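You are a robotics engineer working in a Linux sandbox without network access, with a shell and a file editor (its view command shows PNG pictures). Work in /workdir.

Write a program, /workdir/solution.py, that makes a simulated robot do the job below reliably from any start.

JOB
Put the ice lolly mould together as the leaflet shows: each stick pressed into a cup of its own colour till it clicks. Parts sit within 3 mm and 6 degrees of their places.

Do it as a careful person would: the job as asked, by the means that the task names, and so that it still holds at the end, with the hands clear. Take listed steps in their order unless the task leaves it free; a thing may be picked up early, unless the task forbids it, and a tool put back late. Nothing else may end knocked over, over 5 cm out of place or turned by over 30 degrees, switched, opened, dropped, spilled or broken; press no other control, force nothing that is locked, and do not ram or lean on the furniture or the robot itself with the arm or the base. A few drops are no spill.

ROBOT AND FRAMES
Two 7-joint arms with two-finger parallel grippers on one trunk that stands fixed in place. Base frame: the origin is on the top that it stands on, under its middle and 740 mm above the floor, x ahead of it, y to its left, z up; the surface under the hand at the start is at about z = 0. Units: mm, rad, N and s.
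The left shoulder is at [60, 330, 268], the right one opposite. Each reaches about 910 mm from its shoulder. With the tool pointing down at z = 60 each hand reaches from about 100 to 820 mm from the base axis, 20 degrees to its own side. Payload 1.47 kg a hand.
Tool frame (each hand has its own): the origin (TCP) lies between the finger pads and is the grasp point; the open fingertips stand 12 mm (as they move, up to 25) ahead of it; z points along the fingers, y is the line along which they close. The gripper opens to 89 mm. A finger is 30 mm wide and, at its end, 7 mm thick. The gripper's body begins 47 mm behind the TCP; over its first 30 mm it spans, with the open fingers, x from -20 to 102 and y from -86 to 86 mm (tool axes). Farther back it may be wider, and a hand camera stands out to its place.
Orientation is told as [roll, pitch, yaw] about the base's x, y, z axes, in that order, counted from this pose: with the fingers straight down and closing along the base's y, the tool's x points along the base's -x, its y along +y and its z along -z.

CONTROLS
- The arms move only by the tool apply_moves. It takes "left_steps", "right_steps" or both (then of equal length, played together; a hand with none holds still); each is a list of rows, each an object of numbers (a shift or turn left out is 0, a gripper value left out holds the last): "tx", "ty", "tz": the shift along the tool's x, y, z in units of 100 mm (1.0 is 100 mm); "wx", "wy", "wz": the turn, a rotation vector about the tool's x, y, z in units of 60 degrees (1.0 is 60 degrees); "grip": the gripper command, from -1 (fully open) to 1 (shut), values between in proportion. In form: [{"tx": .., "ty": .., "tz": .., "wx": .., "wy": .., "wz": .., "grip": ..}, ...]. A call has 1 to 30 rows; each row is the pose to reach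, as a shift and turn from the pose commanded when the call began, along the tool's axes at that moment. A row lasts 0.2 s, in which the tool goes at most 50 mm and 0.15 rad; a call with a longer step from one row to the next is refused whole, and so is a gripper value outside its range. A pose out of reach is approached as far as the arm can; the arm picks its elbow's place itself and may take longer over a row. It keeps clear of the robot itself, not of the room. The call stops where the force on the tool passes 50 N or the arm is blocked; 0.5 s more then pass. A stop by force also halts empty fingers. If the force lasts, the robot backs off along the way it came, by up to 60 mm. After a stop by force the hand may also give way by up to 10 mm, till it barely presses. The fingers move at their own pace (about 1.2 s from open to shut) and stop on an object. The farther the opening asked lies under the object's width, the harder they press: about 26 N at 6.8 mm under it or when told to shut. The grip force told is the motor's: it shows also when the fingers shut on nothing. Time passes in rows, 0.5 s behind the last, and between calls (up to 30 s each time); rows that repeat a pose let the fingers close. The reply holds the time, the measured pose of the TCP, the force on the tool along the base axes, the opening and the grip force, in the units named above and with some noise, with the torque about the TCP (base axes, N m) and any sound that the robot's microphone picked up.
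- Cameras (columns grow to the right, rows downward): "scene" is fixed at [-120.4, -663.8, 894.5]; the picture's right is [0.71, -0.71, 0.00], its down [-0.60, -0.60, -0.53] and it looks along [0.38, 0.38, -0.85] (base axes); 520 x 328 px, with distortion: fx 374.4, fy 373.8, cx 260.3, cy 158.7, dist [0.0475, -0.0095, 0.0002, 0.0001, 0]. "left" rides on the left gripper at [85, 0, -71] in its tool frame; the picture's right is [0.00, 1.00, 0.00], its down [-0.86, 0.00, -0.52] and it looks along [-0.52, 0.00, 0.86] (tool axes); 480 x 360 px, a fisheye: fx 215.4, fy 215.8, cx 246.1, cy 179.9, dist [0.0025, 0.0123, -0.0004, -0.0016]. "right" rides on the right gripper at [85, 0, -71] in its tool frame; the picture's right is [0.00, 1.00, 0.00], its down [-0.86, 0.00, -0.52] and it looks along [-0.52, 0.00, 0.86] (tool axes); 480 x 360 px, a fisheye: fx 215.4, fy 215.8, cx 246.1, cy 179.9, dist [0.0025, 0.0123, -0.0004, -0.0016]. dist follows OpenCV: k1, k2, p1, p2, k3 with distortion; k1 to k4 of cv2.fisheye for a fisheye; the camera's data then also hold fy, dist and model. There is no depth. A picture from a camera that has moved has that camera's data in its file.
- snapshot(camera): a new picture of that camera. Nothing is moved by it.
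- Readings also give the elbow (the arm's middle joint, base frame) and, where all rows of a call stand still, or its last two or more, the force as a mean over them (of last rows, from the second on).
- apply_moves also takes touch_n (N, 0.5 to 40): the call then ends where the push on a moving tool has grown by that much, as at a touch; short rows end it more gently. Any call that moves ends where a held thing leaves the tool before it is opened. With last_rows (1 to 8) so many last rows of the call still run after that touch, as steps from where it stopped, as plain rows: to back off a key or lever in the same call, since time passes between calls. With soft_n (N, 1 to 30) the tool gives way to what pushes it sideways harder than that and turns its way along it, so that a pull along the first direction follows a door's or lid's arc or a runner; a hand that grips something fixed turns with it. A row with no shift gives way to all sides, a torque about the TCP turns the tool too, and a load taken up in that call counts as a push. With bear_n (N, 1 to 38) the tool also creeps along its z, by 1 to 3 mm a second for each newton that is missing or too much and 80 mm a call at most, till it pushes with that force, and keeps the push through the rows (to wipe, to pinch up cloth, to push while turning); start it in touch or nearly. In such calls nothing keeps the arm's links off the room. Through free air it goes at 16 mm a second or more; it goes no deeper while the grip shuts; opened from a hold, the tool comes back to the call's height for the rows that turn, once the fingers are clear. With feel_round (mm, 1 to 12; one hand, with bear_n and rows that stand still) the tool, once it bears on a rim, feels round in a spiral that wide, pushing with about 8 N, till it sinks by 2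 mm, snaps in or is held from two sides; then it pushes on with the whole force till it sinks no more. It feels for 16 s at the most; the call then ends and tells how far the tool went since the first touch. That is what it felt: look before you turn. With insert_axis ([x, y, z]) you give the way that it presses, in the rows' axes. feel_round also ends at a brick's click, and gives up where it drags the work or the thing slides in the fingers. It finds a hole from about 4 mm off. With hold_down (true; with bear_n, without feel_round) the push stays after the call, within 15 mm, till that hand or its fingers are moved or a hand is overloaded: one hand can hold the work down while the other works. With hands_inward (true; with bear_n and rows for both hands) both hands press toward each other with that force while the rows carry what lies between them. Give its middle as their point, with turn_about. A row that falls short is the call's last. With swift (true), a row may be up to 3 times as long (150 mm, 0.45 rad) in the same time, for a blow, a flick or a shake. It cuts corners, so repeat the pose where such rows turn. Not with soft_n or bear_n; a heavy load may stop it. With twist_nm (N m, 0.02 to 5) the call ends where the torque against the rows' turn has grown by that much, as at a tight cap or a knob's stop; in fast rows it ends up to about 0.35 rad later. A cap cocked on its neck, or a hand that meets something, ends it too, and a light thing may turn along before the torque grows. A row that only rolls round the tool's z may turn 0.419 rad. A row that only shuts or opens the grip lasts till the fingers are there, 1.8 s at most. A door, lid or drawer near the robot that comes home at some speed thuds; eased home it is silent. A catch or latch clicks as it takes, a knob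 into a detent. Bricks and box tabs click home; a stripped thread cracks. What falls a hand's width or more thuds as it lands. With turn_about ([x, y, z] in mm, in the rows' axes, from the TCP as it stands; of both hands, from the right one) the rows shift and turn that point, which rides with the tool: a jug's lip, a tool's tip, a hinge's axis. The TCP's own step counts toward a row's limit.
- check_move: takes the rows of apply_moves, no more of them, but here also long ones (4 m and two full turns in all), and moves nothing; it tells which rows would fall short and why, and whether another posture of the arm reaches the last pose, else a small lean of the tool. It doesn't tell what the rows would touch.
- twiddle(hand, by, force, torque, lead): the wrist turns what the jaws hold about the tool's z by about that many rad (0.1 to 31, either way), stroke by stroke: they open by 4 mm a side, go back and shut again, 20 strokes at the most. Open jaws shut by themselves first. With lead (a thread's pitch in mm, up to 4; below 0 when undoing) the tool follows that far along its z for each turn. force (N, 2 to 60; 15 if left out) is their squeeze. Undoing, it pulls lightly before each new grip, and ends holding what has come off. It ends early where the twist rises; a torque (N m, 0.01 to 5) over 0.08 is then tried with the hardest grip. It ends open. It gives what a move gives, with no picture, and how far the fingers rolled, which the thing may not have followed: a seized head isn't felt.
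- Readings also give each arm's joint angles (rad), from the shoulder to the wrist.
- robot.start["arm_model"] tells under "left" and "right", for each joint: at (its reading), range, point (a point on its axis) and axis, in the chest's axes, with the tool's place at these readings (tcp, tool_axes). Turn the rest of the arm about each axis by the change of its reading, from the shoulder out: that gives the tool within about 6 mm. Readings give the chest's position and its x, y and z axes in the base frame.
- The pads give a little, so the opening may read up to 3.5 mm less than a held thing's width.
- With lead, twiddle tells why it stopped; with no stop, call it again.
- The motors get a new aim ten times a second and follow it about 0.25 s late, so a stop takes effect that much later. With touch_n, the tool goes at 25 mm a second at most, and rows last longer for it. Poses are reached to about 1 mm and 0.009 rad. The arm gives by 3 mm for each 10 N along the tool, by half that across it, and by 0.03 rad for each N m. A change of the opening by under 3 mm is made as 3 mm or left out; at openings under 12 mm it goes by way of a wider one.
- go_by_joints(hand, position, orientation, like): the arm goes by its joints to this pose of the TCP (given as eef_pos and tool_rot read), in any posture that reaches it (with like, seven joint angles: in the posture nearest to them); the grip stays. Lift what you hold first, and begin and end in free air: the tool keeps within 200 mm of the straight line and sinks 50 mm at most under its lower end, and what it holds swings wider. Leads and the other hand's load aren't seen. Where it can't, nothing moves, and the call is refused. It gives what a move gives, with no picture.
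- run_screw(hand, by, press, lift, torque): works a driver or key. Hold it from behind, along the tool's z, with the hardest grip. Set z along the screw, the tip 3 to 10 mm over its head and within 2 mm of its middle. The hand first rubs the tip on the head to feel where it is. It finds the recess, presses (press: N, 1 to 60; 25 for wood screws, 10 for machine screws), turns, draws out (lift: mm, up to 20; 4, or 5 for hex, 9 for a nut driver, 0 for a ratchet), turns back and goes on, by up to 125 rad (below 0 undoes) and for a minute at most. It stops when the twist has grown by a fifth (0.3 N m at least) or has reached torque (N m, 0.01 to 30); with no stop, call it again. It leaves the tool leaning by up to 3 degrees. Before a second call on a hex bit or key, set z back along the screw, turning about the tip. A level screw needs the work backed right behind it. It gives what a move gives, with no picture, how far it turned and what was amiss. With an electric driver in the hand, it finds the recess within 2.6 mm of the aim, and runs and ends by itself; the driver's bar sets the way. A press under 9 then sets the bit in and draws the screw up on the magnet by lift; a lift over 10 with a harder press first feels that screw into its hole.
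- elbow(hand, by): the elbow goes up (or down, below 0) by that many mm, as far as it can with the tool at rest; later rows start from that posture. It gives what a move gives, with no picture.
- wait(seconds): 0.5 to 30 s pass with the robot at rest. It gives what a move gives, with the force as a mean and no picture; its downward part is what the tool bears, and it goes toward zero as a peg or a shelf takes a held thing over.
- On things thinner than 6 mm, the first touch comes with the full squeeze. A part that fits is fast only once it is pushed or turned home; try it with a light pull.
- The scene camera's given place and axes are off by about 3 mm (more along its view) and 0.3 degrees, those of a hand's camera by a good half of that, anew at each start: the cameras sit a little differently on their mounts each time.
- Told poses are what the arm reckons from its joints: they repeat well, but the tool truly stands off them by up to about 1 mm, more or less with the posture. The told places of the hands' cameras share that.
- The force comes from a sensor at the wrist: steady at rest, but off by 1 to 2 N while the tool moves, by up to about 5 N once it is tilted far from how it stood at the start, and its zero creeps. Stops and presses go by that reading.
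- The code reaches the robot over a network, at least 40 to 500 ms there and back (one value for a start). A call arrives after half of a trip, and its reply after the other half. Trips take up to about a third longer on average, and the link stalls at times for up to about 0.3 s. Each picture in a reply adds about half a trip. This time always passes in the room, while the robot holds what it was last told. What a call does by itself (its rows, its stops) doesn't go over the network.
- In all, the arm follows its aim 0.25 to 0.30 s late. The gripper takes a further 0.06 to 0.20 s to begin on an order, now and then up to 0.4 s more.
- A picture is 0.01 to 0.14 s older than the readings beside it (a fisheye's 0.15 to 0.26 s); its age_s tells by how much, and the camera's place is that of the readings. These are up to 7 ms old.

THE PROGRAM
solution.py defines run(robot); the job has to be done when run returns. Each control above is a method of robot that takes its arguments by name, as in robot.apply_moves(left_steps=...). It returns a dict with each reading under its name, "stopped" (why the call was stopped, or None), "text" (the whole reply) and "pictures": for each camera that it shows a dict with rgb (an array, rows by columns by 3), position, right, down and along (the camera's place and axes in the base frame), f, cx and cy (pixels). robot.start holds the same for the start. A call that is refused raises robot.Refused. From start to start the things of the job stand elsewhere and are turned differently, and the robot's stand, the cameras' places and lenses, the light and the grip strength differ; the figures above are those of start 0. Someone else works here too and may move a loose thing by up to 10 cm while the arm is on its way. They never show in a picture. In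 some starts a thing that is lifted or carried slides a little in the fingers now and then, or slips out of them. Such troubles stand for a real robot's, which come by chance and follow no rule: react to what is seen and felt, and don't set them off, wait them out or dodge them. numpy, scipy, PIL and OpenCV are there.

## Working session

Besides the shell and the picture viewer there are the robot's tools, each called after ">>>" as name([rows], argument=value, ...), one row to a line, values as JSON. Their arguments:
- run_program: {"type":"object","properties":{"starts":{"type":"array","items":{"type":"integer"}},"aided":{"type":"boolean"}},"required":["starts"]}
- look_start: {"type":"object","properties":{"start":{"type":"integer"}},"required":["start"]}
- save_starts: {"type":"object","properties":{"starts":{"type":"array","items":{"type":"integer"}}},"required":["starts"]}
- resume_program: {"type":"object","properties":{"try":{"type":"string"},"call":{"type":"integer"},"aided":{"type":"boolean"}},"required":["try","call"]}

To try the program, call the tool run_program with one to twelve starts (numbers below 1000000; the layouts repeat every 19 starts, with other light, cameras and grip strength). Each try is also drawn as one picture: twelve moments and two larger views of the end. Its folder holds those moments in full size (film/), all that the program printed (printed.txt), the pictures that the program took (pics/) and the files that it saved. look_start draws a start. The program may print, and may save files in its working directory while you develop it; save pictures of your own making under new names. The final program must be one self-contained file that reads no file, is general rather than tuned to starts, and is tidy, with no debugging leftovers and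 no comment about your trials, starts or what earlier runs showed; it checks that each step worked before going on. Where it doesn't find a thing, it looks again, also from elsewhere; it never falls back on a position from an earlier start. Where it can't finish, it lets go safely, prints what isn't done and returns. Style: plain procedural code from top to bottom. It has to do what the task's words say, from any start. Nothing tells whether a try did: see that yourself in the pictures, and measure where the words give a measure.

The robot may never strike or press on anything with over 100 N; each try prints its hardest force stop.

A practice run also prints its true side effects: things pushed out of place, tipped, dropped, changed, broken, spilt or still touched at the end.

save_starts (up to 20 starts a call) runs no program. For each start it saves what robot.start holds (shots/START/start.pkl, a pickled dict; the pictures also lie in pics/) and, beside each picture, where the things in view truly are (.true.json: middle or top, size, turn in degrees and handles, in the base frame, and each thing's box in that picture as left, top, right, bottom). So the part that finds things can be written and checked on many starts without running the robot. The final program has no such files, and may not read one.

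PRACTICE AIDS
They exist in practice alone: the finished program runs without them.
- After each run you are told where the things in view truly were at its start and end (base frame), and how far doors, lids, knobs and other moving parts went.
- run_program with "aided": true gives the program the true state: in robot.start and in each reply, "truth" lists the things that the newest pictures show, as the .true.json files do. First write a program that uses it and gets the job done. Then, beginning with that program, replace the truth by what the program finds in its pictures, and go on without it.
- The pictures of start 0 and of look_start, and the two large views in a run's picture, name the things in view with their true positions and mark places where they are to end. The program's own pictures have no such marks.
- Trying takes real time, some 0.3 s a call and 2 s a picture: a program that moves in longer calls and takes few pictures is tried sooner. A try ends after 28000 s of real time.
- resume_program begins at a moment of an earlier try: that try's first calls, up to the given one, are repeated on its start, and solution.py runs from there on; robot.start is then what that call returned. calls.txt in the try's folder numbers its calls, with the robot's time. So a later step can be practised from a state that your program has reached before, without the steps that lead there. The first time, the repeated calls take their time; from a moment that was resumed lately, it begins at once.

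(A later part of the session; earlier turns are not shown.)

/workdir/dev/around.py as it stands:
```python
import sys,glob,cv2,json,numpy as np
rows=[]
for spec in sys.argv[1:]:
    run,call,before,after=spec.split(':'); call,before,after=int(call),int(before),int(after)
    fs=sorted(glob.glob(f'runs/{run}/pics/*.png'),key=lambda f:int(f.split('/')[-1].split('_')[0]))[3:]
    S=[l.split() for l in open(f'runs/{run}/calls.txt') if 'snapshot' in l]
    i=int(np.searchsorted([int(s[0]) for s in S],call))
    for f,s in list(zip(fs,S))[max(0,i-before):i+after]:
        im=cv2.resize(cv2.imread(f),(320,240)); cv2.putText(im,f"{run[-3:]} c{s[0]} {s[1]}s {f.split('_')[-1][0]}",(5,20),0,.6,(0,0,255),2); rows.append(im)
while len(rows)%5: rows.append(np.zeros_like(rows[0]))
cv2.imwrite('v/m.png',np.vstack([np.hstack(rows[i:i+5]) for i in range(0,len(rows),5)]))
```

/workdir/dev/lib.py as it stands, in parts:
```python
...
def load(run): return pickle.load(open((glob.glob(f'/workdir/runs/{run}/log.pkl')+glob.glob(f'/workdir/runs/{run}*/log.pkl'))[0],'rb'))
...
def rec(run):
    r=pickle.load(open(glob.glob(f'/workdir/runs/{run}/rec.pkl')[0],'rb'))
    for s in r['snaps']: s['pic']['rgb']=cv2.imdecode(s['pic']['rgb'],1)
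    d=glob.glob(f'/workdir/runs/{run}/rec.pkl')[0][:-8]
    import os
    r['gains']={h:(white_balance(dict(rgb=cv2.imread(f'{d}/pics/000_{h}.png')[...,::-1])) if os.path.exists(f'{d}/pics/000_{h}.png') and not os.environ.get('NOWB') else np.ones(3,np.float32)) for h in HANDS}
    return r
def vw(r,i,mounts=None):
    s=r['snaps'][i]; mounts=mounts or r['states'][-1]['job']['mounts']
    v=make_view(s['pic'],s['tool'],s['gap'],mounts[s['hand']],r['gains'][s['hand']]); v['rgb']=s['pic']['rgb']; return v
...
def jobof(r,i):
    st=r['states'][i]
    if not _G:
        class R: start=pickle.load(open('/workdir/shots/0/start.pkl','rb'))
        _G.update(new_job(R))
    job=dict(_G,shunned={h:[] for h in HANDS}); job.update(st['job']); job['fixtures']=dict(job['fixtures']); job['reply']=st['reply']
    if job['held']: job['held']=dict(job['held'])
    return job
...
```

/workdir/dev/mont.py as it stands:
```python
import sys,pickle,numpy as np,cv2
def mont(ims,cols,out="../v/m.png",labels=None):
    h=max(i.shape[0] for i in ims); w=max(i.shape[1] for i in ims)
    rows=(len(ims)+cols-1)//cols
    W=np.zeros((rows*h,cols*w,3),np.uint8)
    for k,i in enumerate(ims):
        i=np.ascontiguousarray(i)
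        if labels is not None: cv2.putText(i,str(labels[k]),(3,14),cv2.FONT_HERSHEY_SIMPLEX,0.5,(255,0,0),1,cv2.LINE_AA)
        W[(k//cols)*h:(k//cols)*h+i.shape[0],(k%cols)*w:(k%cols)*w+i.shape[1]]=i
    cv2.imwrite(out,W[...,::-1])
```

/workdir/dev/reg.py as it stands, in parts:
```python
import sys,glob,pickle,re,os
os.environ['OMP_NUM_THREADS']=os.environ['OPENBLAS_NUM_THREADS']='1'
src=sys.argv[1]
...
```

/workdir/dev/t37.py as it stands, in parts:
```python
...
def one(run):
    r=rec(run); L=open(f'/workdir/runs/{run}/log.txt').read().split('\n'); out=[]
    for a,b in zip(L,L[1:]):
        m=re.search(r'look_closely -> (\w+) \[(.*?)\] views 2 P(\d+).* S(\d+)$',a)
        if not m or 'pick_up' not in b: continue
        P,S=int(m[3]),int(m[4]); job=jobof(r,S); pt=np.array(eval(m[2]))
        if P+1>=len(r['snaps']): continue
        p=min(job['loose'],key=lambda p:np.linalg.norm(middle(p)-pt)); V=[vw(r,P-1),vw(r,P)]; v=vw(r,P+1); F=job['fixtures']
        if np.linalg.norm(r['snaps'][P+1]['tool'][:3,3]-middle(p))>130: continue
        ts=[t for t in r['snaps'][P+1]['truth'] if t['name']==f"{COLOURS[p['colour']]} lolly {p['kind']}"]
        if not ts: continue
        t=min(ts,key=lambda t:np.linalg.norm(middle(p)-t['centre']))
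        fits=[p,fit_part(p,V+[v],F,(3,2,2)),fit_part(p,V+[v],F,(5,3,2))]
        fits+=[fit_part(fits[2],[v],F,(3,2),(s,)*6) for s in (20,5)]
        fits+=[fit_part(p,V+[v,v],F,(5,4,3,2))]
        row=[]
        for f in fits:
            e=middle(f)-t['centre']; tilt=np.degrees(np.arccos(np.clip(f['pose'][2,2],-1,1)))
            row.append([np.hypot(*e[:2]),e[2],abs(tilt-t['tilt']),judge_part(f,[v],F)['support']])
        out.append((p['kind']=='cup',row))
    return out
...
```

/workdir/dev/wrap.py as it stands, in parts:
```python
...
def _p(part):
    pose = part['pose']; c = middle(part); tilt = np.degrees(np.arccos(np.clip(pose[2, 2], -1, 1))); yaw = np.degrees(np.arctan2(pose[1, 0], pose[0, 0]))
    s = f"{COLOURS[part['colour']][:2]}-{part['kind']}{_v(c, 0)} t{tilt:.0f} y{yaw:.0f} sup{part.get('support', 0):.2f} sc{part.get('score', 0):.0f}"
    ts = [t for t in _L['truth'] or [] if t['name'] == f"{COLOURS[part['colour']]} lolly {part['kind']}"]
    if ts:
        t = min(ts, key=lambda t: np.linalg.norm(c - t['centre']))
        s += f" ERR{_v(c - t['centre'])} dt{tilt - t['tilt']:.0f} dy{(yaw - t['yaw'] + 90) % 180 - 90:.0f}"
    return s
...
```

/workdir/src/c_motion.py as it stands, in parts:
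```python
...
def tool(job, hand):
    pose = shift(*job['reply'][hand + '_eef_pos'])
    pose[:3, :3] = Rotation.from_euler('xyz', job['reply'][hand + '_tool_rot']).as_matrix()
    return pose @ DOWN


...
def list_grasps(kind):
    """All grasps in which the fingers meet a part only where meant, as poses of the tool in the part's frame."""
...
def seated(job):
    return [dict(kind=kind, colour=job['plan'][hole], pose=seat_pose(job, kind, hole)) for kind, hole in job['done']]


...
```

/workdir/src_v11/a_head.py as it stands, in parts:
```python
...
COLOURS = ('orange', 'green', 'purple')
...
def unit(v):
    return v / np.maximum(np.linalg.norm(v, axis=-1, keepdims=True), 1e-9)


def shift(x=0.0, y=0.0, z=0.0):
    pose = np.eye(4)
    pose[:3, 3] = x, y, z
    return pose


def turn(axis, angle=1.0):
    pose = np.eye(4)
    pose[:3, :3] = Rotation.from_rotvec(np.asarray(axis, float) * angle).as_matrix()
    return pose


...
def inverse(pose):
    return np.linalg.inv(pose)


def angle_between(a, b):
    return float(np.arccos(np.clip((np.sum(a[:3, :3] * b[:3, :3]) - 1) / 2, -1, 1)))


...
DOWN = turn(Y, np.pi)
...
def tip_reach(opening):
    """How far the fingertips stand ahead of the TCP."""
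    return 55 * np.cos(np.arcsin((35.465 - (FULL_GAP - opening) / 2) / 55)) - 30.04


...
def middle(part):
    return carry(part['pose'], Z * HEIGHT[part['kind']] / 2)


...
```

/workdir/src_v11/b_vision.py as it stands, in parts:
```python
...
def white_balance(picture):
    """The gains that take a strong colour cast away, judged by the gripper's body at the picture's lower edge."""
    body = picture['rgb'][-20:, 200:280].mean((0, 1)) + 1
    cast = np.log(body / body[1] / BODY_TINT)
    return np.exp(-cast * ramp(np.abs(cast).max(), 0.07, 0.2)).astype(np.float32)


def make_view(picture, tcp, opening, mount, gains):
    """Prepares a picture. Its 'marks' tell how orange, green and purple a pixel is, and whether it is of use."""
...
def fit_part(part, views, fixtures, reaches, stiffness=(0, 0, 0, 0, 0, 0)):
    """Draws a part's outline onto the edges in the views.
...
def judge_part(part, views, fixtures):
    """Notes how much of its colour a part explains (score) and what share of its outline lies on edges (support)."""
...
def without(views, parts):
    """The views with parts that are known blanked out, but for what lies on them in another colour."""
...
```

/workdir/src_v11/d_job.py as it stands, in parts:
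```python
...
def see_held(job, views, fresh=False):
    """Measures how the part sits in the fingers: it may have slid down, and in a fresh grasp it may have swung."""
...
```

View /workdir/v/m.png

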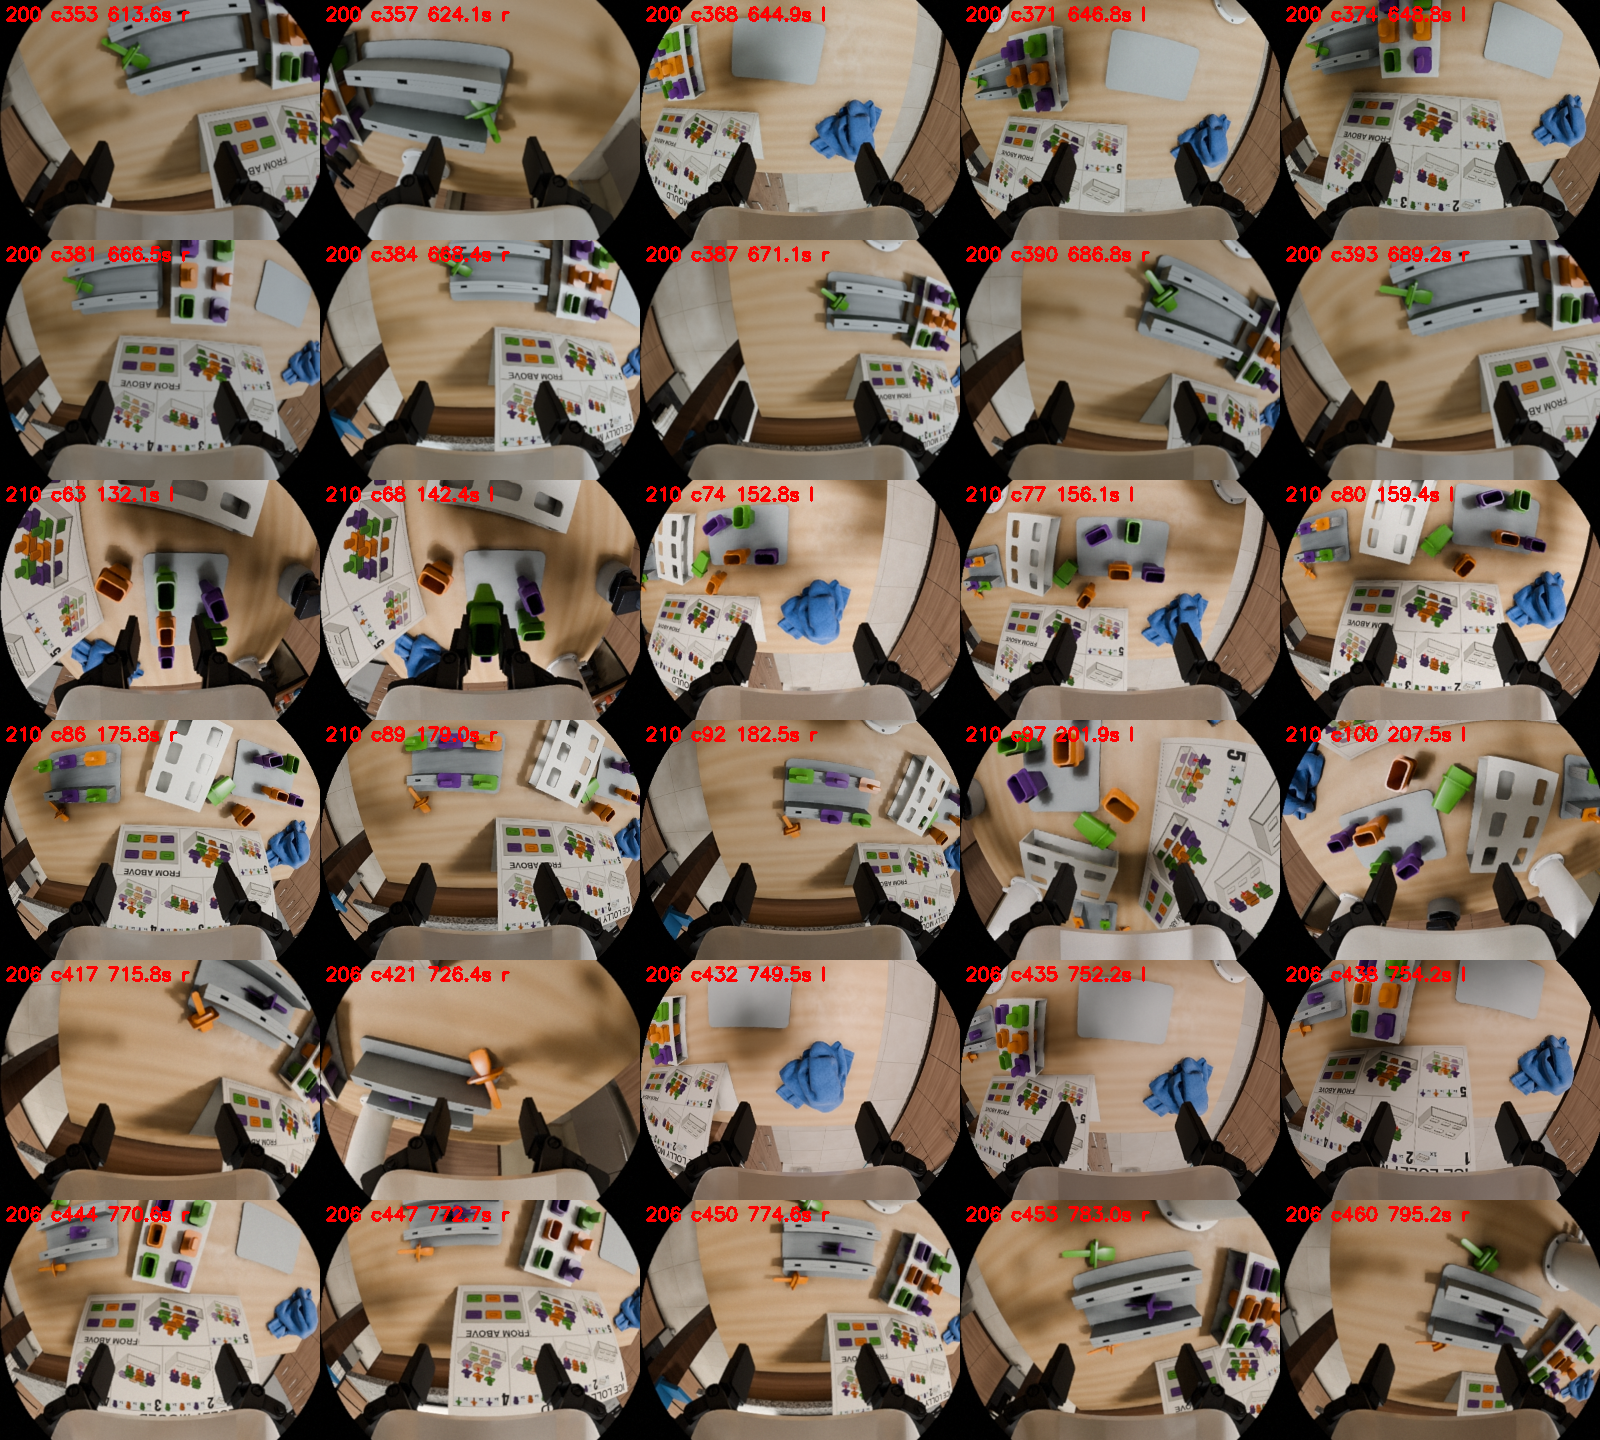

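```bash
cd /workdir && python dev/around.py 044_start206:461:0:35; awk '$1>460 && $4=="go_by_joints"{printf "%s(%s) ",$1,$2}' runs/044_start206/calls.txt; echo; awk '$1<460 && $4=="go_by_joints"{printf "%s(%s) ",$1,$2}' runs/044_start206/calls.txt
```

```text
497(868.1) 573(986.8) 585(1007.6) 593(1018.6) 617(1062.6) 629(1083.0) 696(1196.5) 711(1214.4) 733(1246.1) 784(1341.2) 809(1384.0) 826(1424.3) 
14(24.6) 41(61.9) 58(102.9) 196(311.6) 224(355.4) 271(439.6) 336(557.0) 381(645.9) 384(656.6) 428(742.9) 441(765.4) 
```

View /workdir/v/m.png

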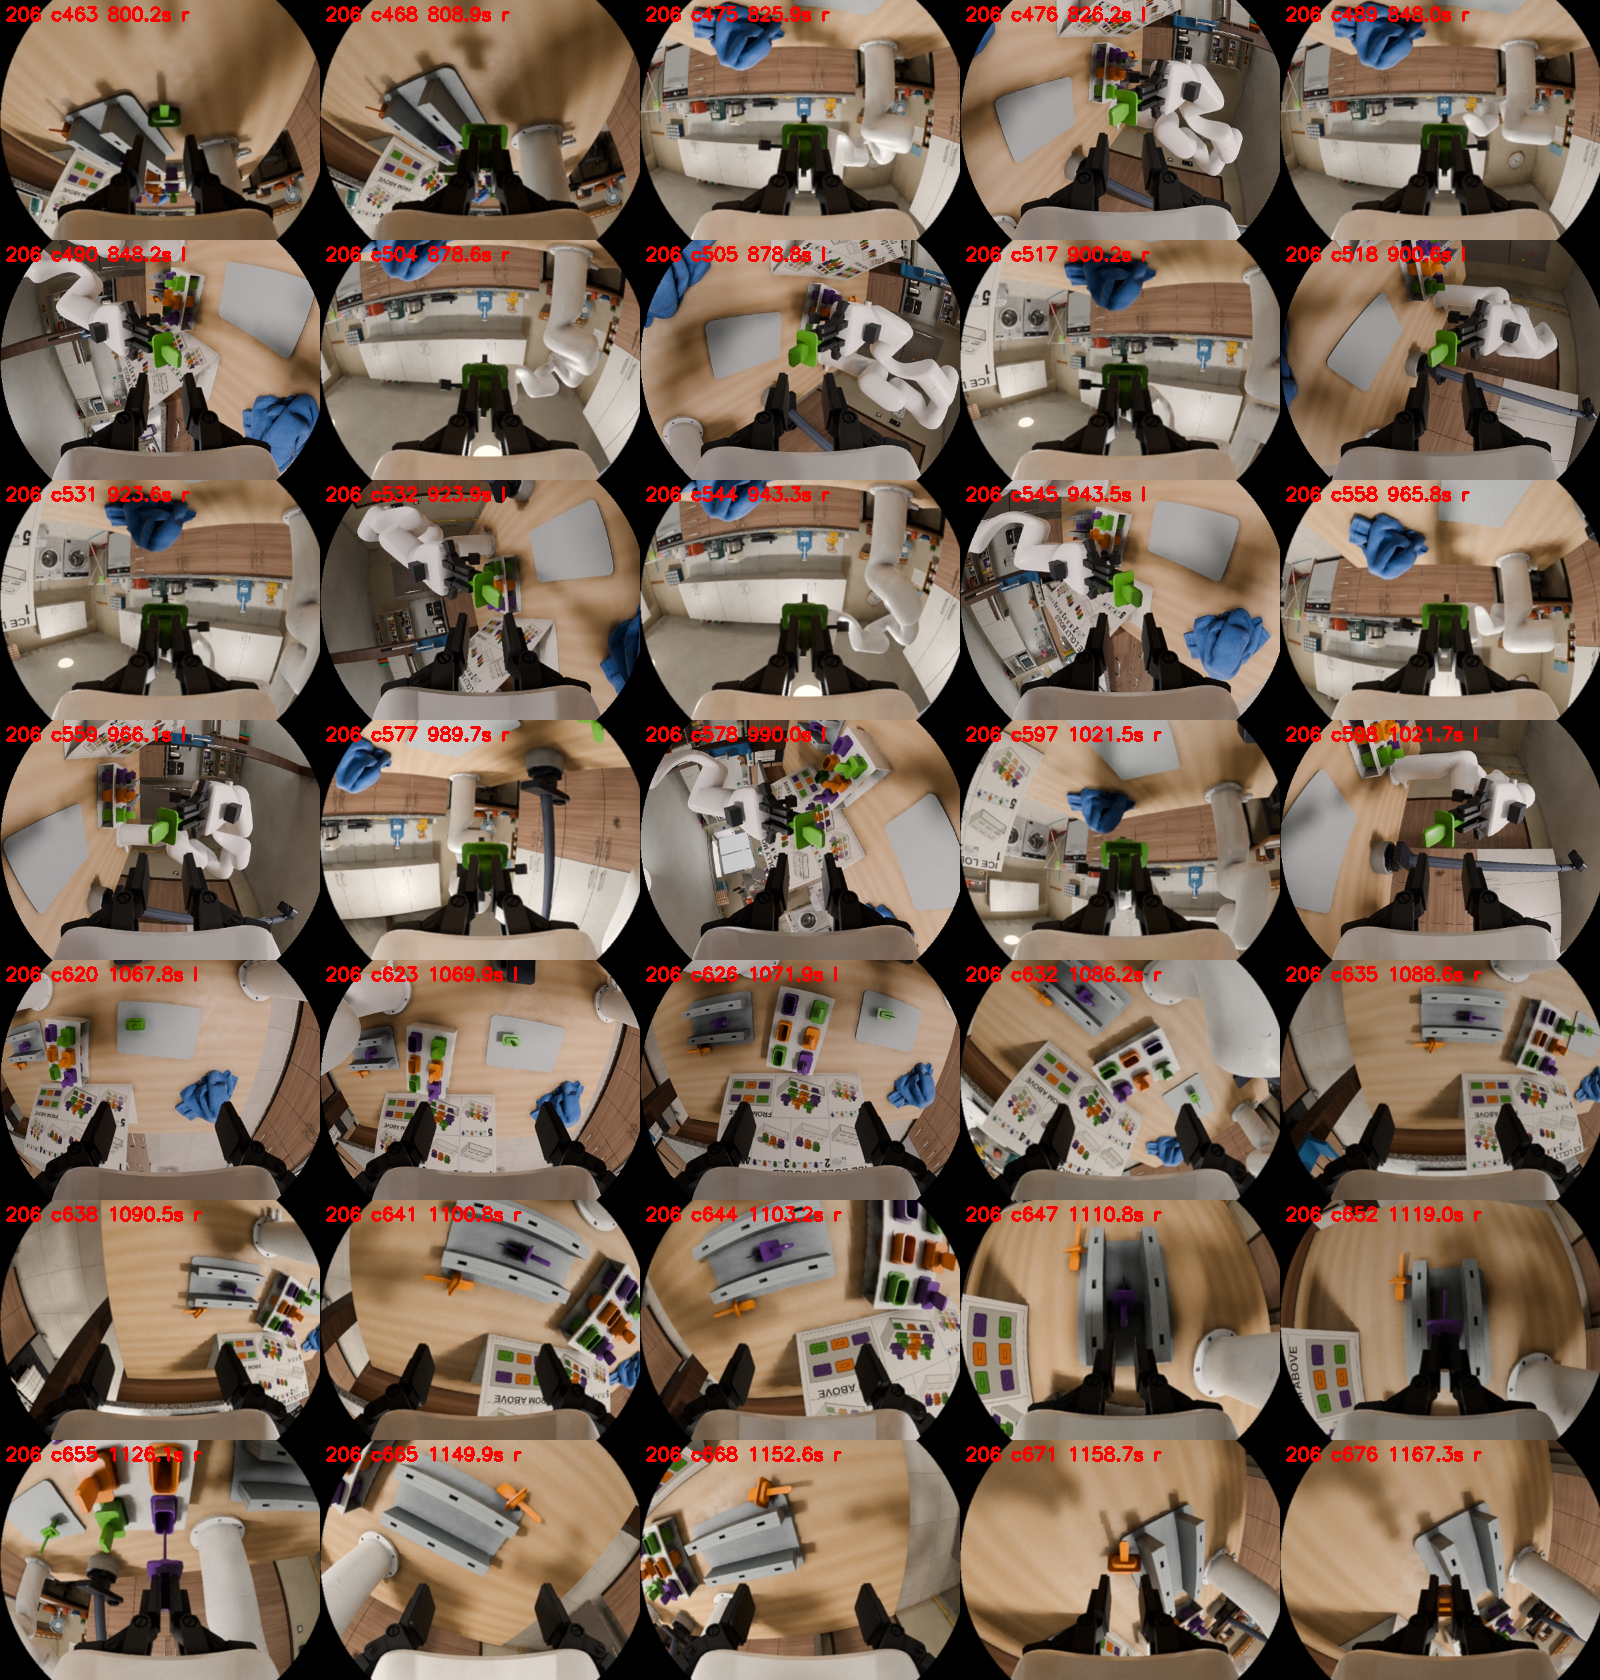

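```bash
cd /workdir && sed -n 463,520p runs/044_start206/calls.txt | tr '\n' ';'; echo; ls runs/044_start206/pics | sed -n 170,200p | tr '\n' ' '; cat runs/044_start206/pics/$(ls runs/044_start206/pics | grep json | sed -n 90p)
```

```text
463 800.2 s snapshot;464 804.4 s apply_moves;465 805.9 s apply_moves;466 807.6 s apply_moves;467 808.7 s apply_moves;468 808.9 s snapshot;469 812.5 s check_move;470 817.3 s apply_moves;471 817.5 s check_move;472 823.2 s apply_moves;473 824.5 s apply_moves;474 825.8 s apply_moves;475 825.9 s snapshot;476 826.2 s snapshot;477 826.5 s check_move;478 829.7 s apply_moves;479 831.0 s apply_moves;480 832.3 s apply_moves;481 836.1 s check_move;482 838.7 s apply_moves;483 838.9 s check_move;484 840.2 s apply_moves;485 840.3 s check_move;486 845.2 s apply_moves;487 846.5 s apply_moves;488 847.8 s apply_moves;489 848.0 s snapshot;490 848.2 s snapshot;491 848.6 s check_move;492 851.9 s apply_moves;493 853.2 s apply_moves;494 854.5 s apply_moves;495 858.3 s check_move;496 861.6 s apply_moves;497 868.1 s go_by_joints;498 868.3 s check_move;499 870.0 s apply_moves;500 870.1 s check_move;501 875.8 s apply_moves;502 877.1 s apply_moves;503 878.4 s apply_moves;504 878.6 s snapshot;505 878.8 s snapshot;506 879.2 s check_move;507 882.2 s apply_moves;508 883.5 s apply_moves;509 885.4 s apply_moves;510 889.7 s check_move;511 892.2 s apply_moves;512 892.4 s check_move;513 894.6 s apply_moves;514 894.8 s check_move;515 898.7 s apply_moves;516 900.1 s apply_moves;517 900.2 s snapshot;518 900.6 s snapshot;519 901.0 s check_move;520 904.2 s apply_moves;
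505_right.png 508_right.json 508_right.png 511_right.json 511_right.png 514_right.json 514_right.png 521_right.json 521_right.png 524_right.json 524_right.png 530_right.json 530_right.png 537_right.json 537_right.png 538_left.json 538_left.png 551_right.json 551_right.png 552_left.json 552_left.png 567_right.json 567_right.png 568_left.json 568_left.png 581_right.json 581_right.png 582_left.json 582_left.png 595_right.json 595_right.png {"position": [63.7, -668.1, 142.4], "right": [-0.934, 0.3574, 0.0081], "down": [0.2156, 0.5451, 0.8102], "along": [0.2851, 0.7584, -0.5861], "f": 215.4, "cx": 246.1, "cy": 179.9, "fy": 215.8, "dist": [0.0025, 0.0123, -0.0004, -0.0016], "model": "fisheye", "age_s": 0.249}
```

```bash
cd /workdir && cat > solution.py <<'E'
def run(robot):
    print(robot.start['text'][:900])
    for cam in ('left', 'right'):
        r = robot.snapshot(camera=cam)
        print([t for t in r['truth'] if t['name'] == 'green lolly stick'])
E
```

```text
(no output)
```

>>> resume_program(try="044_start206", call=478, aided=true)

```text
start 206: the program ran to its end; ended at 811 s after 2 calls; force stops 0; side effects: lolly stick2 is still touched; picture: runs/045_start206/film.png
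truly, at the start (base frame, mm): lolly rack middle [269.0, -226.0, 30.0], turned 167.0 degrees; purple lolly cup middle [185.0, -17.0, 46.0], turned -96.0 degrees; orange lolly cup middle [366.0, 49.0, 14.0], turned 109.0 degrees; green lolly cup middle [321.0, -54.0, 38.0], turned -112.0 degrees; green lolly cup middle [249.0, 1.0, 46.0], turned -63.0 degrees; orange lolly cup middle [166.0, 55.0, 46.0], turned 89.0 degrees; purple lolly cup middle [313.0, 107.0, 46.0], turned -104.0 degrees; purple lolly stick middle [230.0, -448.0, 27.0], turned -94.0 degrees; orange lolly stick middle [189.0, -386.0, 55.0], turned -91.0 degrees; green lolly stick middle [121.0, -518.0, 18.0], turned 159.0 degrees; green lolly stick middle [269.0, -388.0, 55.0], turned -91.0 degrees; orange lolly stick middle [297.0, -547.0, 26.0], turned 137.0 degrees; purple lolly stick middle [187.0, -458.0, 55.0], turned -87.0 degrees; lolly mould leaflet middle [499.0, -245.0, 133.0], turned -90.0 degrees; dial middle [750.0, -240.0, 208.0], turned to 0.0 degrees (shut 0.0, open 355.0); kitchen timer middle [750.0, -240.0, 177.0], turned 0.0 degrees
truly, at the end (base frame, mm): lolly rack middle [269.0, -224.0, 30.0], turned 166.0 degrees; purple lolly cup middle [337.0, -208.0, 46.0], turned -14.0 degrees; orange lolly cup middle [243.0, -313.0, 17.0], turned -135.0 degrees; green lolly cup middle [217.0, -178.0, 46.0], turned 166.0 degrees; green lolly cup middle [322.0, -270.0, 46.0], turned -14.0 degrees; orange lolly cup middle [277.0, -194.0, 46.0], turned 166.0 degrees; purple lolly cup middle [200.0, -240.0, 46.0], turned 166.0 degrees; purple lolly stick middle [230.0, -448.0, 27.0], turned -94.0 degrees; orange lolly stick middle [277.0, -194.0, 76.0], turned -14.0 degrees;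 green lolly stick middle [300.0, 57.0, 223.0], turned 180.0 degrees; green lolly stick middle [217.0, -178.0, 76.0], turned 167.0 degrees; orange lolly stick middle [309.0, -549.0, 24.0], turned 161.0 degrees; purple lolly stick middle [337.0, -208.0, 75.0], turned 166.0 degrees; lolly cup board middle [233.0, 51.0, 4.0], turned -96.0 degrees; blue school t-shirt middle [450.0, 224.0, 32.0], its own corners (two of the hem, then the upper outer ends) [[371.0, 220.0, 1.0], [443.0, 228.0, 1.0], [499.0, 126.0, 1.0], [395.0, 301.0, 1.0]], the middle of its top edge [534.0, 202.0, 5.0], 20% lying open; lolly mould leaflet middle [499.0, -245.0, 133.0], turned -90.0 degrees
truly, parts that move: dial turns from 0 (shut) to 355 (open) degrees: 0 at the start, 0 to 0 on the way, 0 at the end
time: 810.2
left_eef_pos: [300.0, 116.1, 242.1]
left_tool_rot: [1.181, 0.0, -3.136]
left_ft_force: [-0.3, 0.0, 0.1]
left_ft_torque: [0.01, -0.02, 0.08]
left_finger_gap: 30.4
left_gripper_force: 0.1
left_joint angles: [0.972, -1.056, -0.894, 2.993, 0.63, 0.66, -0.19]
left_elbow: [-40.8, 550.0, 440.8]
right_eef_pos: [300.1, 15.3, 232.3]
right_tool_rot: [-0.007, -1.176, 1.578]
right_ft_force: [-1.2, 4.3, -1.2]
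right_ft_torque: [-0.1, -0.07, -0.15]
right_finger_gap: 11.2
right_gripper_force: 28.1
right_joint angles: [-0.101, -0.553, 0.668, 2.782, 1.822, 1.178, 0.934]
right_elbow: [-55.0, -286.1, 538.9]
left joints allow a turn about the tool's z of: [4.014, -3.665]
chest position: [-0.1, 0.1, 268.0]
chest axes: [[1.0, 0.0, 0.0], [0.0, 1.0, 0.0], [0.0, 0.0, 1.0]]
stopped in row 12 (left hand): the force on the tool changed by as much as was asked; the commanded pose now lies on the row's line
[{'name': 'green lolly stick', 'centre': [300.0, 57.0, 223.0], 'size': [48.0, 30.0, 85.0], 'yaw': 180.0, 'tilt': 98, 'foot_top_z': [201.0, 245.0]}, {'name': 'green lolly stick', 'centre': [217.0, -178.0, 76.0], 'size': [48.0, 30.0, 85.0], 'yaw': 167.0, 'tilt': 0, 'foot_top_z': [33.0, 118.0]}]
[{'name': 'green lolly stick', 'centre': [300.0, 57.0, 223.0], 'size': [48.0, 30.0, 85.0], 'yaw': 180.0, 'tilt': 98, 'foot_top_z': [201.0, 245.0]}, {'name': 'green lolly stick', 'centre': [217.0, -178.0, 76.0], 'size': [48.0, 30.0, 85.0], 'yaw': 167.0, 'tilt': 0, 'foot_top_z': [33.0, 118.0]}]
```

```bash
cd /workdir && cp dev/final_v12.py solution.py && ls runs/045*/pics
```

```text
530_left.json
530_left.png
531_right.json
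531_right.png
```

```bash
cd /workdir && cat >> dev/lib.py <<'E'
import json
def picview(run,name,opening):
    d=f'/workdir/runs/{run}/pics/'; h=name.split('_')[1]
    def pic(n):
        p=json.load(open(d+n+'.json')); p['rgb']=np.ascontiguousarray(cv2.imread(d+n+'.png')[...,::-1]); return p
    p=pic(name); C=np.eye(4); C[:3]=np.array([p['right'],p['down'],p['along'],p['position']],float).T
    u,_,vt=np.linalg.svd(C[:3,:3]); C[:3,:3]=u@vt
    M=np.eye(4); al=unit(np.array([-0.52,0,0.86])); M[:3]=np.array([[0,1,0],np.cross(al,[0,1,0]),al,[85,0,-71]],float).T
    T=C@inverse(M)
    try: g=white_balance(pic('000_'+h))
    except Exception: g=np.ones(3,np.float32)
    v=make_view(p,T,opening,np.eye(4),g); v['rgb']=p['rgb']; v['tool']=T; return v
E
python - <<'E'
import sys; sys.path.insert(0,'dev')
from lib import *
run='044_start206'
vs={n:picview(run,n,g) for n,g in (('524_right',33),('530_right',11),('537_right',11),('538_left',30),('551_right',11),('552_left',30))}
for n,v in vs.items(): print(n,v['tool'][:3,3].round(1),v['tool'][:3,2].round(2),v['tool'][:3,1].round(2))
ims=[]
for a,b in (('537_right','538_left'),('551_right','552_left')):
    R=vs[a]['tool']; views=[vs[a],vs[b]]
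    for ang in (-60,-45,-30,-15,0,15,30,45,60):
        best=None
        for z in (15,21,28):
            # the stick in the tool frame: blade pinched by its edges at height z
            P=R@shift(z=18)@turn(Y,np.radians(ang))@turn(Z,np.pi/2)@shift(z=-z)
            f=judge_part(fit_part(dict(kind='stick',colour=1,pose=P),views,{},(6,4,3,2),np.r_[.3,.3,.3,.1,.1,.1]),views,{})
            if best is None or f['edges']*f['support']>best['edges']*best['support']: best=f
        l=inverse(R)@best['pose']
        print(a,ang,'->',np.degrees(np.arctan2(l[0,2],l[2,2])).round(),l[:3,3].round(1),round(best['support'],2),round(best['edges']))
E
```

```text
524_right [ 101.3 -569.   110.2] [ 0.13  0.37 -0.92] [-0.93  0.36  0.01]
530_right [ 112.2 -542.2  129.8] [ 0.14  0.36 -0.92] [-0.94  0.35 -0.01]
537_right [298.5  17.9 233.9] [-0.    0.92 -0.39] [-1.   -0.01 -0.01]
538_left [299.6 157.9 258.1] [ 0.   -0.92 -0.38] [ 0.01 -0.38  0.92]
551_right [300.3  18.1 234. ] [ 0.    0.92 -0.38] [-1.   -0.   -0.01]
552_left [299.9 157.9 258.2] [-0.   -0.92 -0.38] [-0.    0.38 -0.92]
537_right -60 -> -55.0 [10.9 -7.   9.4] 0.12 5
537_right -45 -> -44.0 [18.7  5.8 -1.3] 0.13 5
537_right -30 -> -25.0 [13.7  1.2 -1.3] 0.43 26
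537_right -15 -> -12.0 [ 4.   1.7 -5.1] 0.73 49
537_right 0 -> -11.0 [ 3.7  3.  -6.1] 0.69 50
537_right 15 -> 10.0 [-8.7  3.4 -7.6] 0.14 13
537_right 30 -> 41.0 [-24.2  -1.   -2.1] 0.1 10
537_right 45 -> 49.0 [-24.4   0.1  -1.8] 0.1 10
537_right 60 -> 59.0 [-25.9   0.6   2.7] 0.1 11
551_right -60 -> -57.0 [24.5 -1.1  5.5] 0.06 3
551_right -45 -> -44.0 [11.3  1.8  5.3] 0.11 4
551_right -30 -> -31.0 [13.5  2.   6.8] 0.31 18
551_right -15 -> -12.0 [1.3 0.4 0.1] 0.74 46
551_right 0 -> -11.0 [ 1.2  0.9 -0. ] 0.71 47
551_right 15 -> 17.0 [-11.9  -4.1  -3.3] 0.13 11
551_right 30 -> 34.0 [-14.3  -5.7   0.6] 0.07 7
551_right 45 -> 53.0 [-26.5  -2.    2.6] 0.08 8
551_right 60 -> 62.0 [-27.7  -2.4   4.2] 0.07 7
```

```bash
cd /workdir && cat > dev/sw.py <<'E'
import sys; sys.path.insert(0,'dev')
from lib import *
import lib
run='044_start206'
vs={n:picview(run,n,g) for n,g in (('530_right',11),('537_right',11),('538_left',30),('551_right',11),('552_left',30))}
G=list_grasps('stick')
def describe(g):
    l=inverse(g['pose']); return np.degrees(np.arctan2(l[0,2],l[2,2])).round(), l[:3,3].round(1), (g['pose'][:3,3]+tip_reach(11)*g['pose'][:3,2]).round(1)
cands=[g for g in G if g['width']==11 and abs(describe(g)[0]+45)<1 and g['pose'][0,1]>0]
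J=lib.judge_part
for g in cands:
  print(describe(g),g['cost'])
  for names in (['530_right'],['537_right','538_left'],['551_right','552_left']):
    views=[vs[n] for n in names]; T=views[0]['tool']
    job=dict(held=dict(hand='right',part=dict(kind='stick',colour=1),grasp=g),loose=[],done=[],reply={'right_eef_pos':T[:3,3],'right_tool_rot':Rotation.from_matrix((T@DOWN)[:3,:3]).as_euler('xyz')})
    log=[]
    def jj(p,v,f):
        r=J(p,v,f); l=inverse(T)@r['pose']; log.append((int(np.degrees(np.arctan2(l[0,2],l[2,2]))),round(r['support'],2),int(r['edges']))); return r
    lib.judge_part=jj
    see_held(job,views,fresh=True)
    print('   ',names,describe(job['held']['grasp'])[0],log)
E
python dev/sw.py 2>&1 | sed 's/np.float64//g' | cut -c1-420
```

```text
((-45.0), array([14.8,  0. ,  1. ]), array([ 0. , -6.4, 27.4])) 0.7
    ['530_right'] -45.0 [(-45, (0.26), 2), (-44, (0.0), 0), (-44, (0.58), 21), (-45, (0.56), 21)]
    ['537_right', '538_left'] -13.0 [(-44, (0.1), 3), (-44, (0.17), 7), (-44, (0.46), 25), (-45, (0.46), 26), (-47, (0.12), 5), (-47, (0.16), 7), (-48, (0.11), 4), (-49, (0.03), 1), (-69, (0.05), 2), (-50, (0.12), 4), (-31, (0.17), 7), (-12, (0.7), 50), (-43, (0.17), 9), (-48, (0.2), 8), (-45, (0.12), 4), (-43, (0.09), 4)]
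    ['551_right', '552_left'] -12.0 [(-45, (0.09), 3), (-44, (0.15), 6), (-45, (0.49), 26), (-45, (0.43), 24), (-48, (0.03), 1), (-47, (0.03), 1), (-46, (0.11), 4), (-50, (0.11), 5), (-72, (0.06), 2), (-56, (0.01), 0), (-32, (0.1), 3), (-11, (0.73), 46), (-38, (0.03), 1), (-47, (0.05), 1), (-48, (0.13), 5), (-45, (0.15), 7)]
((-45.0), array([8.8, 0. , 1. ]), array([  0. , -10.6,  23.1])) 1.2999999999999998
    ['530_right'] -12.0 [(-44, (0.29), 3), (-45, (0.0), 0), (-44, (0.0), 0), (-44, (0.48), 18), (-47, (0.06), 0), (-43, (0.3), 2), (-43, (0.3), 3), (-47, (0.13), 2), (-71, (0.0), 0), (-56, (0.0), 0), (-28, (0.36), 2), (-11, (0.92), 43), (-35, (0.12), 3), (-42, (0.26), 3), (-42, (0.42), 5), (-38, (0.17), 3)]
    ['537_right', '538_left'] -12.0 [(-44, (0.06), 2), (-44, (0.1), 4), (-44, (0.18), 10), (-44, (0.47), 26), (-45, (0.1), 4), (-47, (0.16), 6), (-44, (0.09), 3), (-47, (0.03), 1), (-70, (0.06), 3), (-59, (0.03), 1), (-29, (0.1), 3), (-12, (0.69), 49), (-40, (0.07), 4), (-48, (0.14), 5), (-41, (0.1), 4), (-38, (0.02), 1)]
    ['551_right', '552_left'] -11.0 [(-44, (0.08), 2), (-45, (0.1), 3), (-44, (0.18), 9), (-45, (0.51), 28), (-45, (0.03), 1), (-43, (0.02), 0), (-53, (0.11), 4), (-52, (0.11), 4), (-76, (0.04), 2), (-57, (0.01), 0), (-28, (0.11), 4), (-11, (0.7), 45), (-35, (0.03), 1), (-42, (0.03), 1), (-48, (0.13), 5), (-44, (0.14), 6)]
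((-45.0), array([20.8,  0. ,  1. ]), array([ 0. , -2.1, 31.6])) 1.2999999999999998
    ['530_right'] -45.0 [(-44, (0.15), 1), (-44, (0.72), 28), (-44, (0.67), 25), (-45, (0.5), 16)]
    ['537_right', '538_left'] -13.0 [(-44, (0.15), 6), (-44, (0.47), 27), (-45, (0.48), 28), (-44, (0.16), 9), (-45, (0.07), 3), (-39, (0.07), 3), (-41, (0.09), 3), (-47, (0.02), 1), (-70, (0.11), 6), (-55, (0.12), 4), (-31, (0.47), 26), (-12, (0.69), 48), (-41, (0.17), 9), (-41, (0.13), 6), (-38, (0.19), 8), (-38, (0.21), 10)]
    ['551_right', '552_left'] -12.0 [(-45, (0.04), 1), (-45, (0.43), 23), (-45, (0.4), 22), (-45, (0.09), 5), (-45, (0.01), 0), (-47, (0.01), 0), (-48, (0.11), 4), (-44, (0.07), 3), (-72, (0.08), 3), (-57, (0.11), 4), (-42, (0.39), 21), (-12, (0.72), 45), (-39, (0.14), 6), (-45, (0.05), 2), (-45, (0.15), 6), (-42, (0.14), 7)]
((-45.0), array([14.8,  0. ,  5. ]), array([ 0. , -3.5, 24.5])) 1.1
    ['530_right'] -12.0 [(-44, (0.0), 0), (-44, (0.01), 0), (-44, (0.52), 19), (-45, (0.49), 18), (-53, (0.07), 1), (-50, (0.26), 2), (-49, (0.17), 1), (-50, (0.02), 0), (-70, (0.0), 0), (-54, (0.22), 2), (-23, (0.94), 33), (-12, (0.93), 46), (-42, (0.18), 5), (-47, (0.23), 3), (-48, (0.34), 3), (-45, (0.2), 4)]
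    ['537_right', '538_left'] -13.0 [(-44, (0.08), 2), (-44, (0.3), 16), (-44, (0.47), 26), (-45, (0.45), 25), (-46, (0.07), 3), (-44, (0.12), 5), (-43, (0.11), 4), (-48, (0.0), 0), (-67, (0.06), 3), (-50, (0.13), 5), (-25, (0.51), 31), (-12, (0.71), 49), (-42, (0.15), 8), (-46, (0.2), 9), (-45, (0.13), 5), (-39, (0.12), 5)]
    ['551_right', '552_left'] -12.0 [(-45, (0.11), 4), (-45, (0.32), 17), (-45, (0.51), 27), (-45, (0.32), 17), (-50, (0.02), 1), (-50, (0.03), 1), (-49, (0.1), 4), (-45, (0.08), 3), (-73, (0.05), 3), (-53, (0.11), 4), (-38, (0.27), 14), (-12, (0.74), 46), (-40, (0.07), 3), (-45, (0.09), 3), (-49, (0.12), 5), (-43, (0.17), 8)]
((-45.0), array([8.8, 0. , 5. ]), array([ 0. , -7.8, 20.3])) 1.7000000000000002
    ['530_right'] -12.0 [(-45, (0.33), 3), (-44, (0.0), 0), (-44, (0.31), 10), (-44, (0.45), 17), (-50, (0.13), 2), (-47, (0.29), 2), (-46, (0.29), 3), (-49, (0.14), 2), (-70, (0.0), 0), (-55, (0.0), 0), (-23, (0.18), 1), (-11, (0.92), 43), (-38, (0.13), 4), (-45, (0.19), 2), (-45, (0.29), 2), (-41, (0.06), 1)]
    ['537_right', '538_left'] -12.0 [(-44, (0.07), 2), (-44, (0.05), 1), (-44, (0.42), 22), (-45, (0.48), 27), (-47, (0.09), 4), (-45, (0.13), 5), (-45, (0.11), 4), (-49, (0.03), 1), (-69, (0.06), 2), (-57, (0.08), 3), (-24, (0.05), 2), (-12, (0.67), 47), (-43, (0.05), 2), (-46, (0.12), 5), (-41, (0.11), 4), (-41, (0.06), 3)]
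    ['551_right', '552_left'] -12.0 [(-44, (0.1), 3), (-44, (0.14), 5), (-44, (0.47), 24), (-45, (0.51), 27), (-48, (0.03), 1), (-47, (0.05), 1), (-51, (0.14), 5), (-48, (0.09), 3), (-74, (0.04), 2), (-59, (0.03), 1), (-25, (0.12), 5), (-11, (0.73), 44), (-39, (0.02), 0), (-46, (0.06), 2), (-51, (0.17), 7), (-44, (0.14), 6)]
((-45.0), array([20.8,  0. ,  5. ]), array([ 0. ,  0.7, 28.8])) 1.7000000000000002
    ['530_right'] -45.0 [(-44, (0.0), 0), (-44, (0.7), 25), (-45, (0.62), 22), (-45, (0.13), 6)]
    ['537_right', '538_left'] -14.0 [(-44, (0.16), 7), (-44, (0.47), 27), (-45, (0.46), 25), (-44, (0.2), 12), (-46, (0.04), 2), (-41, (0.08), 4), (-41, (0.13), 5), (-46, (0.04), 2), (-71, (0.13), 7), (-55, (0.12), 4), (-25, (0.58), 32), (-13, (0.66), 45), (-39, (0.21), 12), (-40, (0.22), 11), (-40, (0.3), 14), (-40, (0.31), 15)]
    ['551_right', '552_left'] -13.0 [(-44, (0.17), 7), (-45, (0.51), 27), (-45, (0.47), 25), (-44, (0.12), 7), (-45, (0.05), 2), (-41, (0.06), 2), (-40, (0.16), 8), (-49, (0.07), 3), (-69, (0.06), 2), (-59, (0.13), 5), (-32, (0.52), 27), (-12, (0.71), 47), (-42, (0.18), 8), (-40, (0.32), 16), (-41, (0.18), 8), (-38, (0.15), 7)]
```

```bash
cd /workdir && ls dev; grep -l see_held dev/*.py; nproc; ls runs/*/rec.pkl | wc -l
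```

```text
around.py
base.py
bik.py
cam.py
ch1.py
colstat.py
e1.py
e2.py
e3.py
e4.py
e5.py
e6.py
ed.py
final_v12.py
final_v8.py
kin.py
lg.py
lib.py
mont.py
pl.sh
reg.py
regc.py
sl.sh
st163.pkl
st163b.pkl
st182.pkl
st182a.pkl
stress.py
sw.py
t1.py
t10.py
t11.py
t12.py
t13.py
t14.py
t15.py
t16.py
t163.py
t17.py
t18.py
t19.py
t2.py
t20.py
t21.py
t22.py
t23.py
t24.py
t25.py
t3.py
t30.py
t31.py
t32.py
t33.py
t34.py
t35.py
t36.py
t37.py
t38.py
t39.py
t4.py
t40.py
t41.py
t5.py
t50.py
t51.py
t52.py
t53.py
t54.py
t55.py
t56.py
t57.py
t58.py
t6.py
t60.py
t61.py
t62.py
t63.py
t64.py
t65.py
t66.py
t7.py
t8.py
t9.py
t_ik.py
v
wrap.py
dev/ch1.py
dev/final_v12.py
dev/final_v8.py
dev/sw.py
dev/t16.py
dev/t17.py
dev/t22.py
dev/t23.py
dev/t33.py
dev/t34.py
dev/t53.py
dev/wrap.py
2
93
```

```bash
cd /workdir && cat dev/t53.py; echo ------; cat dev/t34.py; ls -d runs/*/rec.pkl | sed 's/runs.//;s/.rec.pkl//' | tr '\n' ' '
```

```text
from lib import *
import re
rows=[]
for d in sorted(glob.glob('/workdir/runs/0[12][4579]_start*')):
    try: L=open(d+'/log.txt').read().split('\n')
    except: continue
    if not glob.glob(d+'/rec.pkl'): continue
    r=pickle.load(open(d+'/rec.pkl','rb'))
    for l in L:
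        m=re.search(r'see_held -> (\w+) \w\w-(\w+)\[.*sup([\d.]+).*ERR(\[.*?\]) dt(\S+) dy(\S+) w([\d.]+) z.* gap ([\d.]+) P(\d+) S(\d+)',l)
        if not m: continue
        S=int(m[10])
        nxt=[s for s in r['states'][S+1:S+2] if s['job']['held'] and s['job']['held']['hand']==m[1]]
        if not nxt: continue
        g=nxt[0]['job']['held']['grasp']['pose']; off=np.degrees(np.arccos(np.abs(g[:3,1]).max()))
        rows.append((d.split('/')[-1],m[2],float(m[7]),float(m[8]),float(m[3]),eval(m[4]),float(m[5]),float(m[6]),round(off,1),S))
print(len(rows))
for x in rows:
    if x[8]>4 and x[2]!=9: print(x)
print('w9:',sorted(x[8] for x in rows if x[2]==9))
------
from t22 import *
import pickle,glob
from multiprocessing import Pool
runs=[os.path.basename(p) for p in sorted(glob.glob('/workdir/runs/013_*'))]
def one(run):
    import io,contextlib
    C=cases(run); b=io.StringIO()
    with contextlib.redirect_stdout(b):
        try: run_cases(C,lambda j,c: see_held(j,c['views'],fresh=c['new'] or len(c['views'])==2))
        except Exception as e: print('exc',e)
    return '\n'.join(l for l in b.getvalue().split('\n') if l.startswith('013') or l.startswith('hover') or l.startswith('exc'))
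if __name__=='__main__':
    with Pool(4) as p: print('\n'.join(p.map(one,runs)))
008_start1 008_start2 012_start10 012_start16 012_start2 012_start7 013_start0 013_start11 013_start12 013_start13 013_start15 013_start17 013_start3 013_start4 013_start5 013_start6 013_start7 013_start9 015_start1 015_start10 015_start13 015_start14 015_start16 015_start18 015_start2 015_start22 015_start26 015_start30 015_start4 015_start8 018_start16 018_start26 018_start30 018_start43 018_start47 018_start50 019_start26 019_start57 019_start60 019_start63 019_start66 019_start69 019_start72 019_start75 022_start63 023_start60 024_start77 024_start78 024_start80 024_start84 024_start86 024_start89 024_start90 024_start93 026_start111 027_start111 027_start112 027_start113 027_start114 027_start115 027_start116 027_start117 027_start118 027_start128 027_start130 029_start115 030_start111 030_start112 030_start115 031_start130 031_start135 031_start141 031_start149 033_start152 033_start153 033_start155 033_start156 033_start157 033_start158 033_start159 033_start160 033_start161 033_start162 033_start163 033_start164 037_start171 037_start175 037_start182 041_start182 042_start171 042_start175 042_start183 042_start185 
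```

```bash
cd /workdir && cat > dev/fresh1.py <<'E'
import os
os.environ['OMP_NUM_THREADS']='1'; os.environ['OPENBLAS_NUM_THREADS']='1'
from lib import *
import re
cv2.setNumThreads(1)
from multiprocessing import Pool
def cases(run):
    r=rec(run); L=open(f'/workdir/runs/{run}/log.txt').read().split('\n'); out=[]; picked=False
    for l in L:
        if ' pick_up ' in l and 'cost' in l: picked=True
        m=re.search(r'see_held -> (\w+) .* P(\d+) S(\d+)',l)
        if not m: continue
        P,S=int(m[2]),int(m[3]); sn=r['snaps']
        two=sn[P]['calls']-sn[P-1]['calls']==1 and sn[P]['hand']!=sn[P-1]['hand']
        if two or picked:
            job=jobof(r,S); views=[vw(r,i,job['mounts']) for i in ([P-1,P] if two else [P])]
            out.append(dict(run=run,S=S,P=P,two=two,job=job,views=views,truth=sn[P]['truth']))
        picked=False
    return out
def err(part,truth):
    ts=[t for t in truth or [] if t['name']==f"{COLOURS[part['colour']]} lolly {part['kind']}"]
    if not ts: return None
    c=middle(part); t=min(ts,key=lambda t:np.linalg.norm(c-t['centre']))
    return float(np.linalg.norm(c-t['centre'])), float(np.degrees(np.arccos(np.clip(part['pose'][2,2],-1,1)))-t['tilt'])
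def one(run):
    res=[]
    try: C=cases(run)
    except Exception as e: print(run,'exc',repr(e)); return []
    for c in C:
        job,views=c['job'],c['views']; held=job['held']; fresh=True
        now, grasp = tool(job, held['hand']), held['grasp']
        views = without(views, [part for part in job['loose'] + seated(job) if part['colour'] == held['part']['colour']])
        known, pinch = now @ inverse(grasp['pose']), now @ shift(z=15)
        closing, level = np.abs(grasp['pose'][:3, 1]), 1 - known[2, :3] ** 2
        firm = np.r_[0.2 + (5 if fresh else 10) * level + 5 * closing, np.full(3, 10 if fresh else 30)] / len(views)
        slid = [shift(z=-slide) @ known for slide in (0, 7, 14, 21)]
        swung = [pinch @ turn(axis, angle) @ inverse(pinch) @ known for axis in (X, Y, Z) for angle in (-0.45, -0.2, 0.2, 0.45)]
        F=[]; t0=time.process_time()
        for poses,stiffness in ((slid,firm),(swung,np.r_[0.3 + 3 * closing, 0.1, 0.1, 0.1])):
            for pose in poses:
                f=judge_part(fit_part(dict(held['part'], pose=pose), views, {}, (6, 4, 3, 2), stiffness),views,{})
                F.append(dict(support=f['support'],edges=f['edges'],score=f['score'],err=err(f,c['truth']),pose=f['pose'],turned=np.degrees(angle_between(known,f['pose'])),moved=np.linalg.norm(middle(f)-middle(dict(f,pose=known)))))
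        res.append(dict(run=run,S=c['S'],P=c['P'],two=c['two'],kind=held['part']['kind'],width=grasp['width'],F=F,prior=err(dict(held['part'],pose=known),c['truth']),cpu=time.process_time()-t0))
    return res
if __name__=='__main__':
    runs=[p.split('/')[-2] for p in sorted(glob.glob('/workdir/runs/*/rec.pkl')) if int(p.split('/')[-2][:3])>=15]
    with Pool(2) as p: R=sum(p.map(one,runs,1),[])
    pickle.dump(R,open('/workdir/dev/fresh.pkl','wb')); print(len(R),np.mean([r['cpu'] for r in R]))
E
cd dev && time timeout 570 python fresh1.py
```

```text
1527 0.11231196024688934
real	2m8.619s
user	4m0.262s
sys	0m5.378s
```

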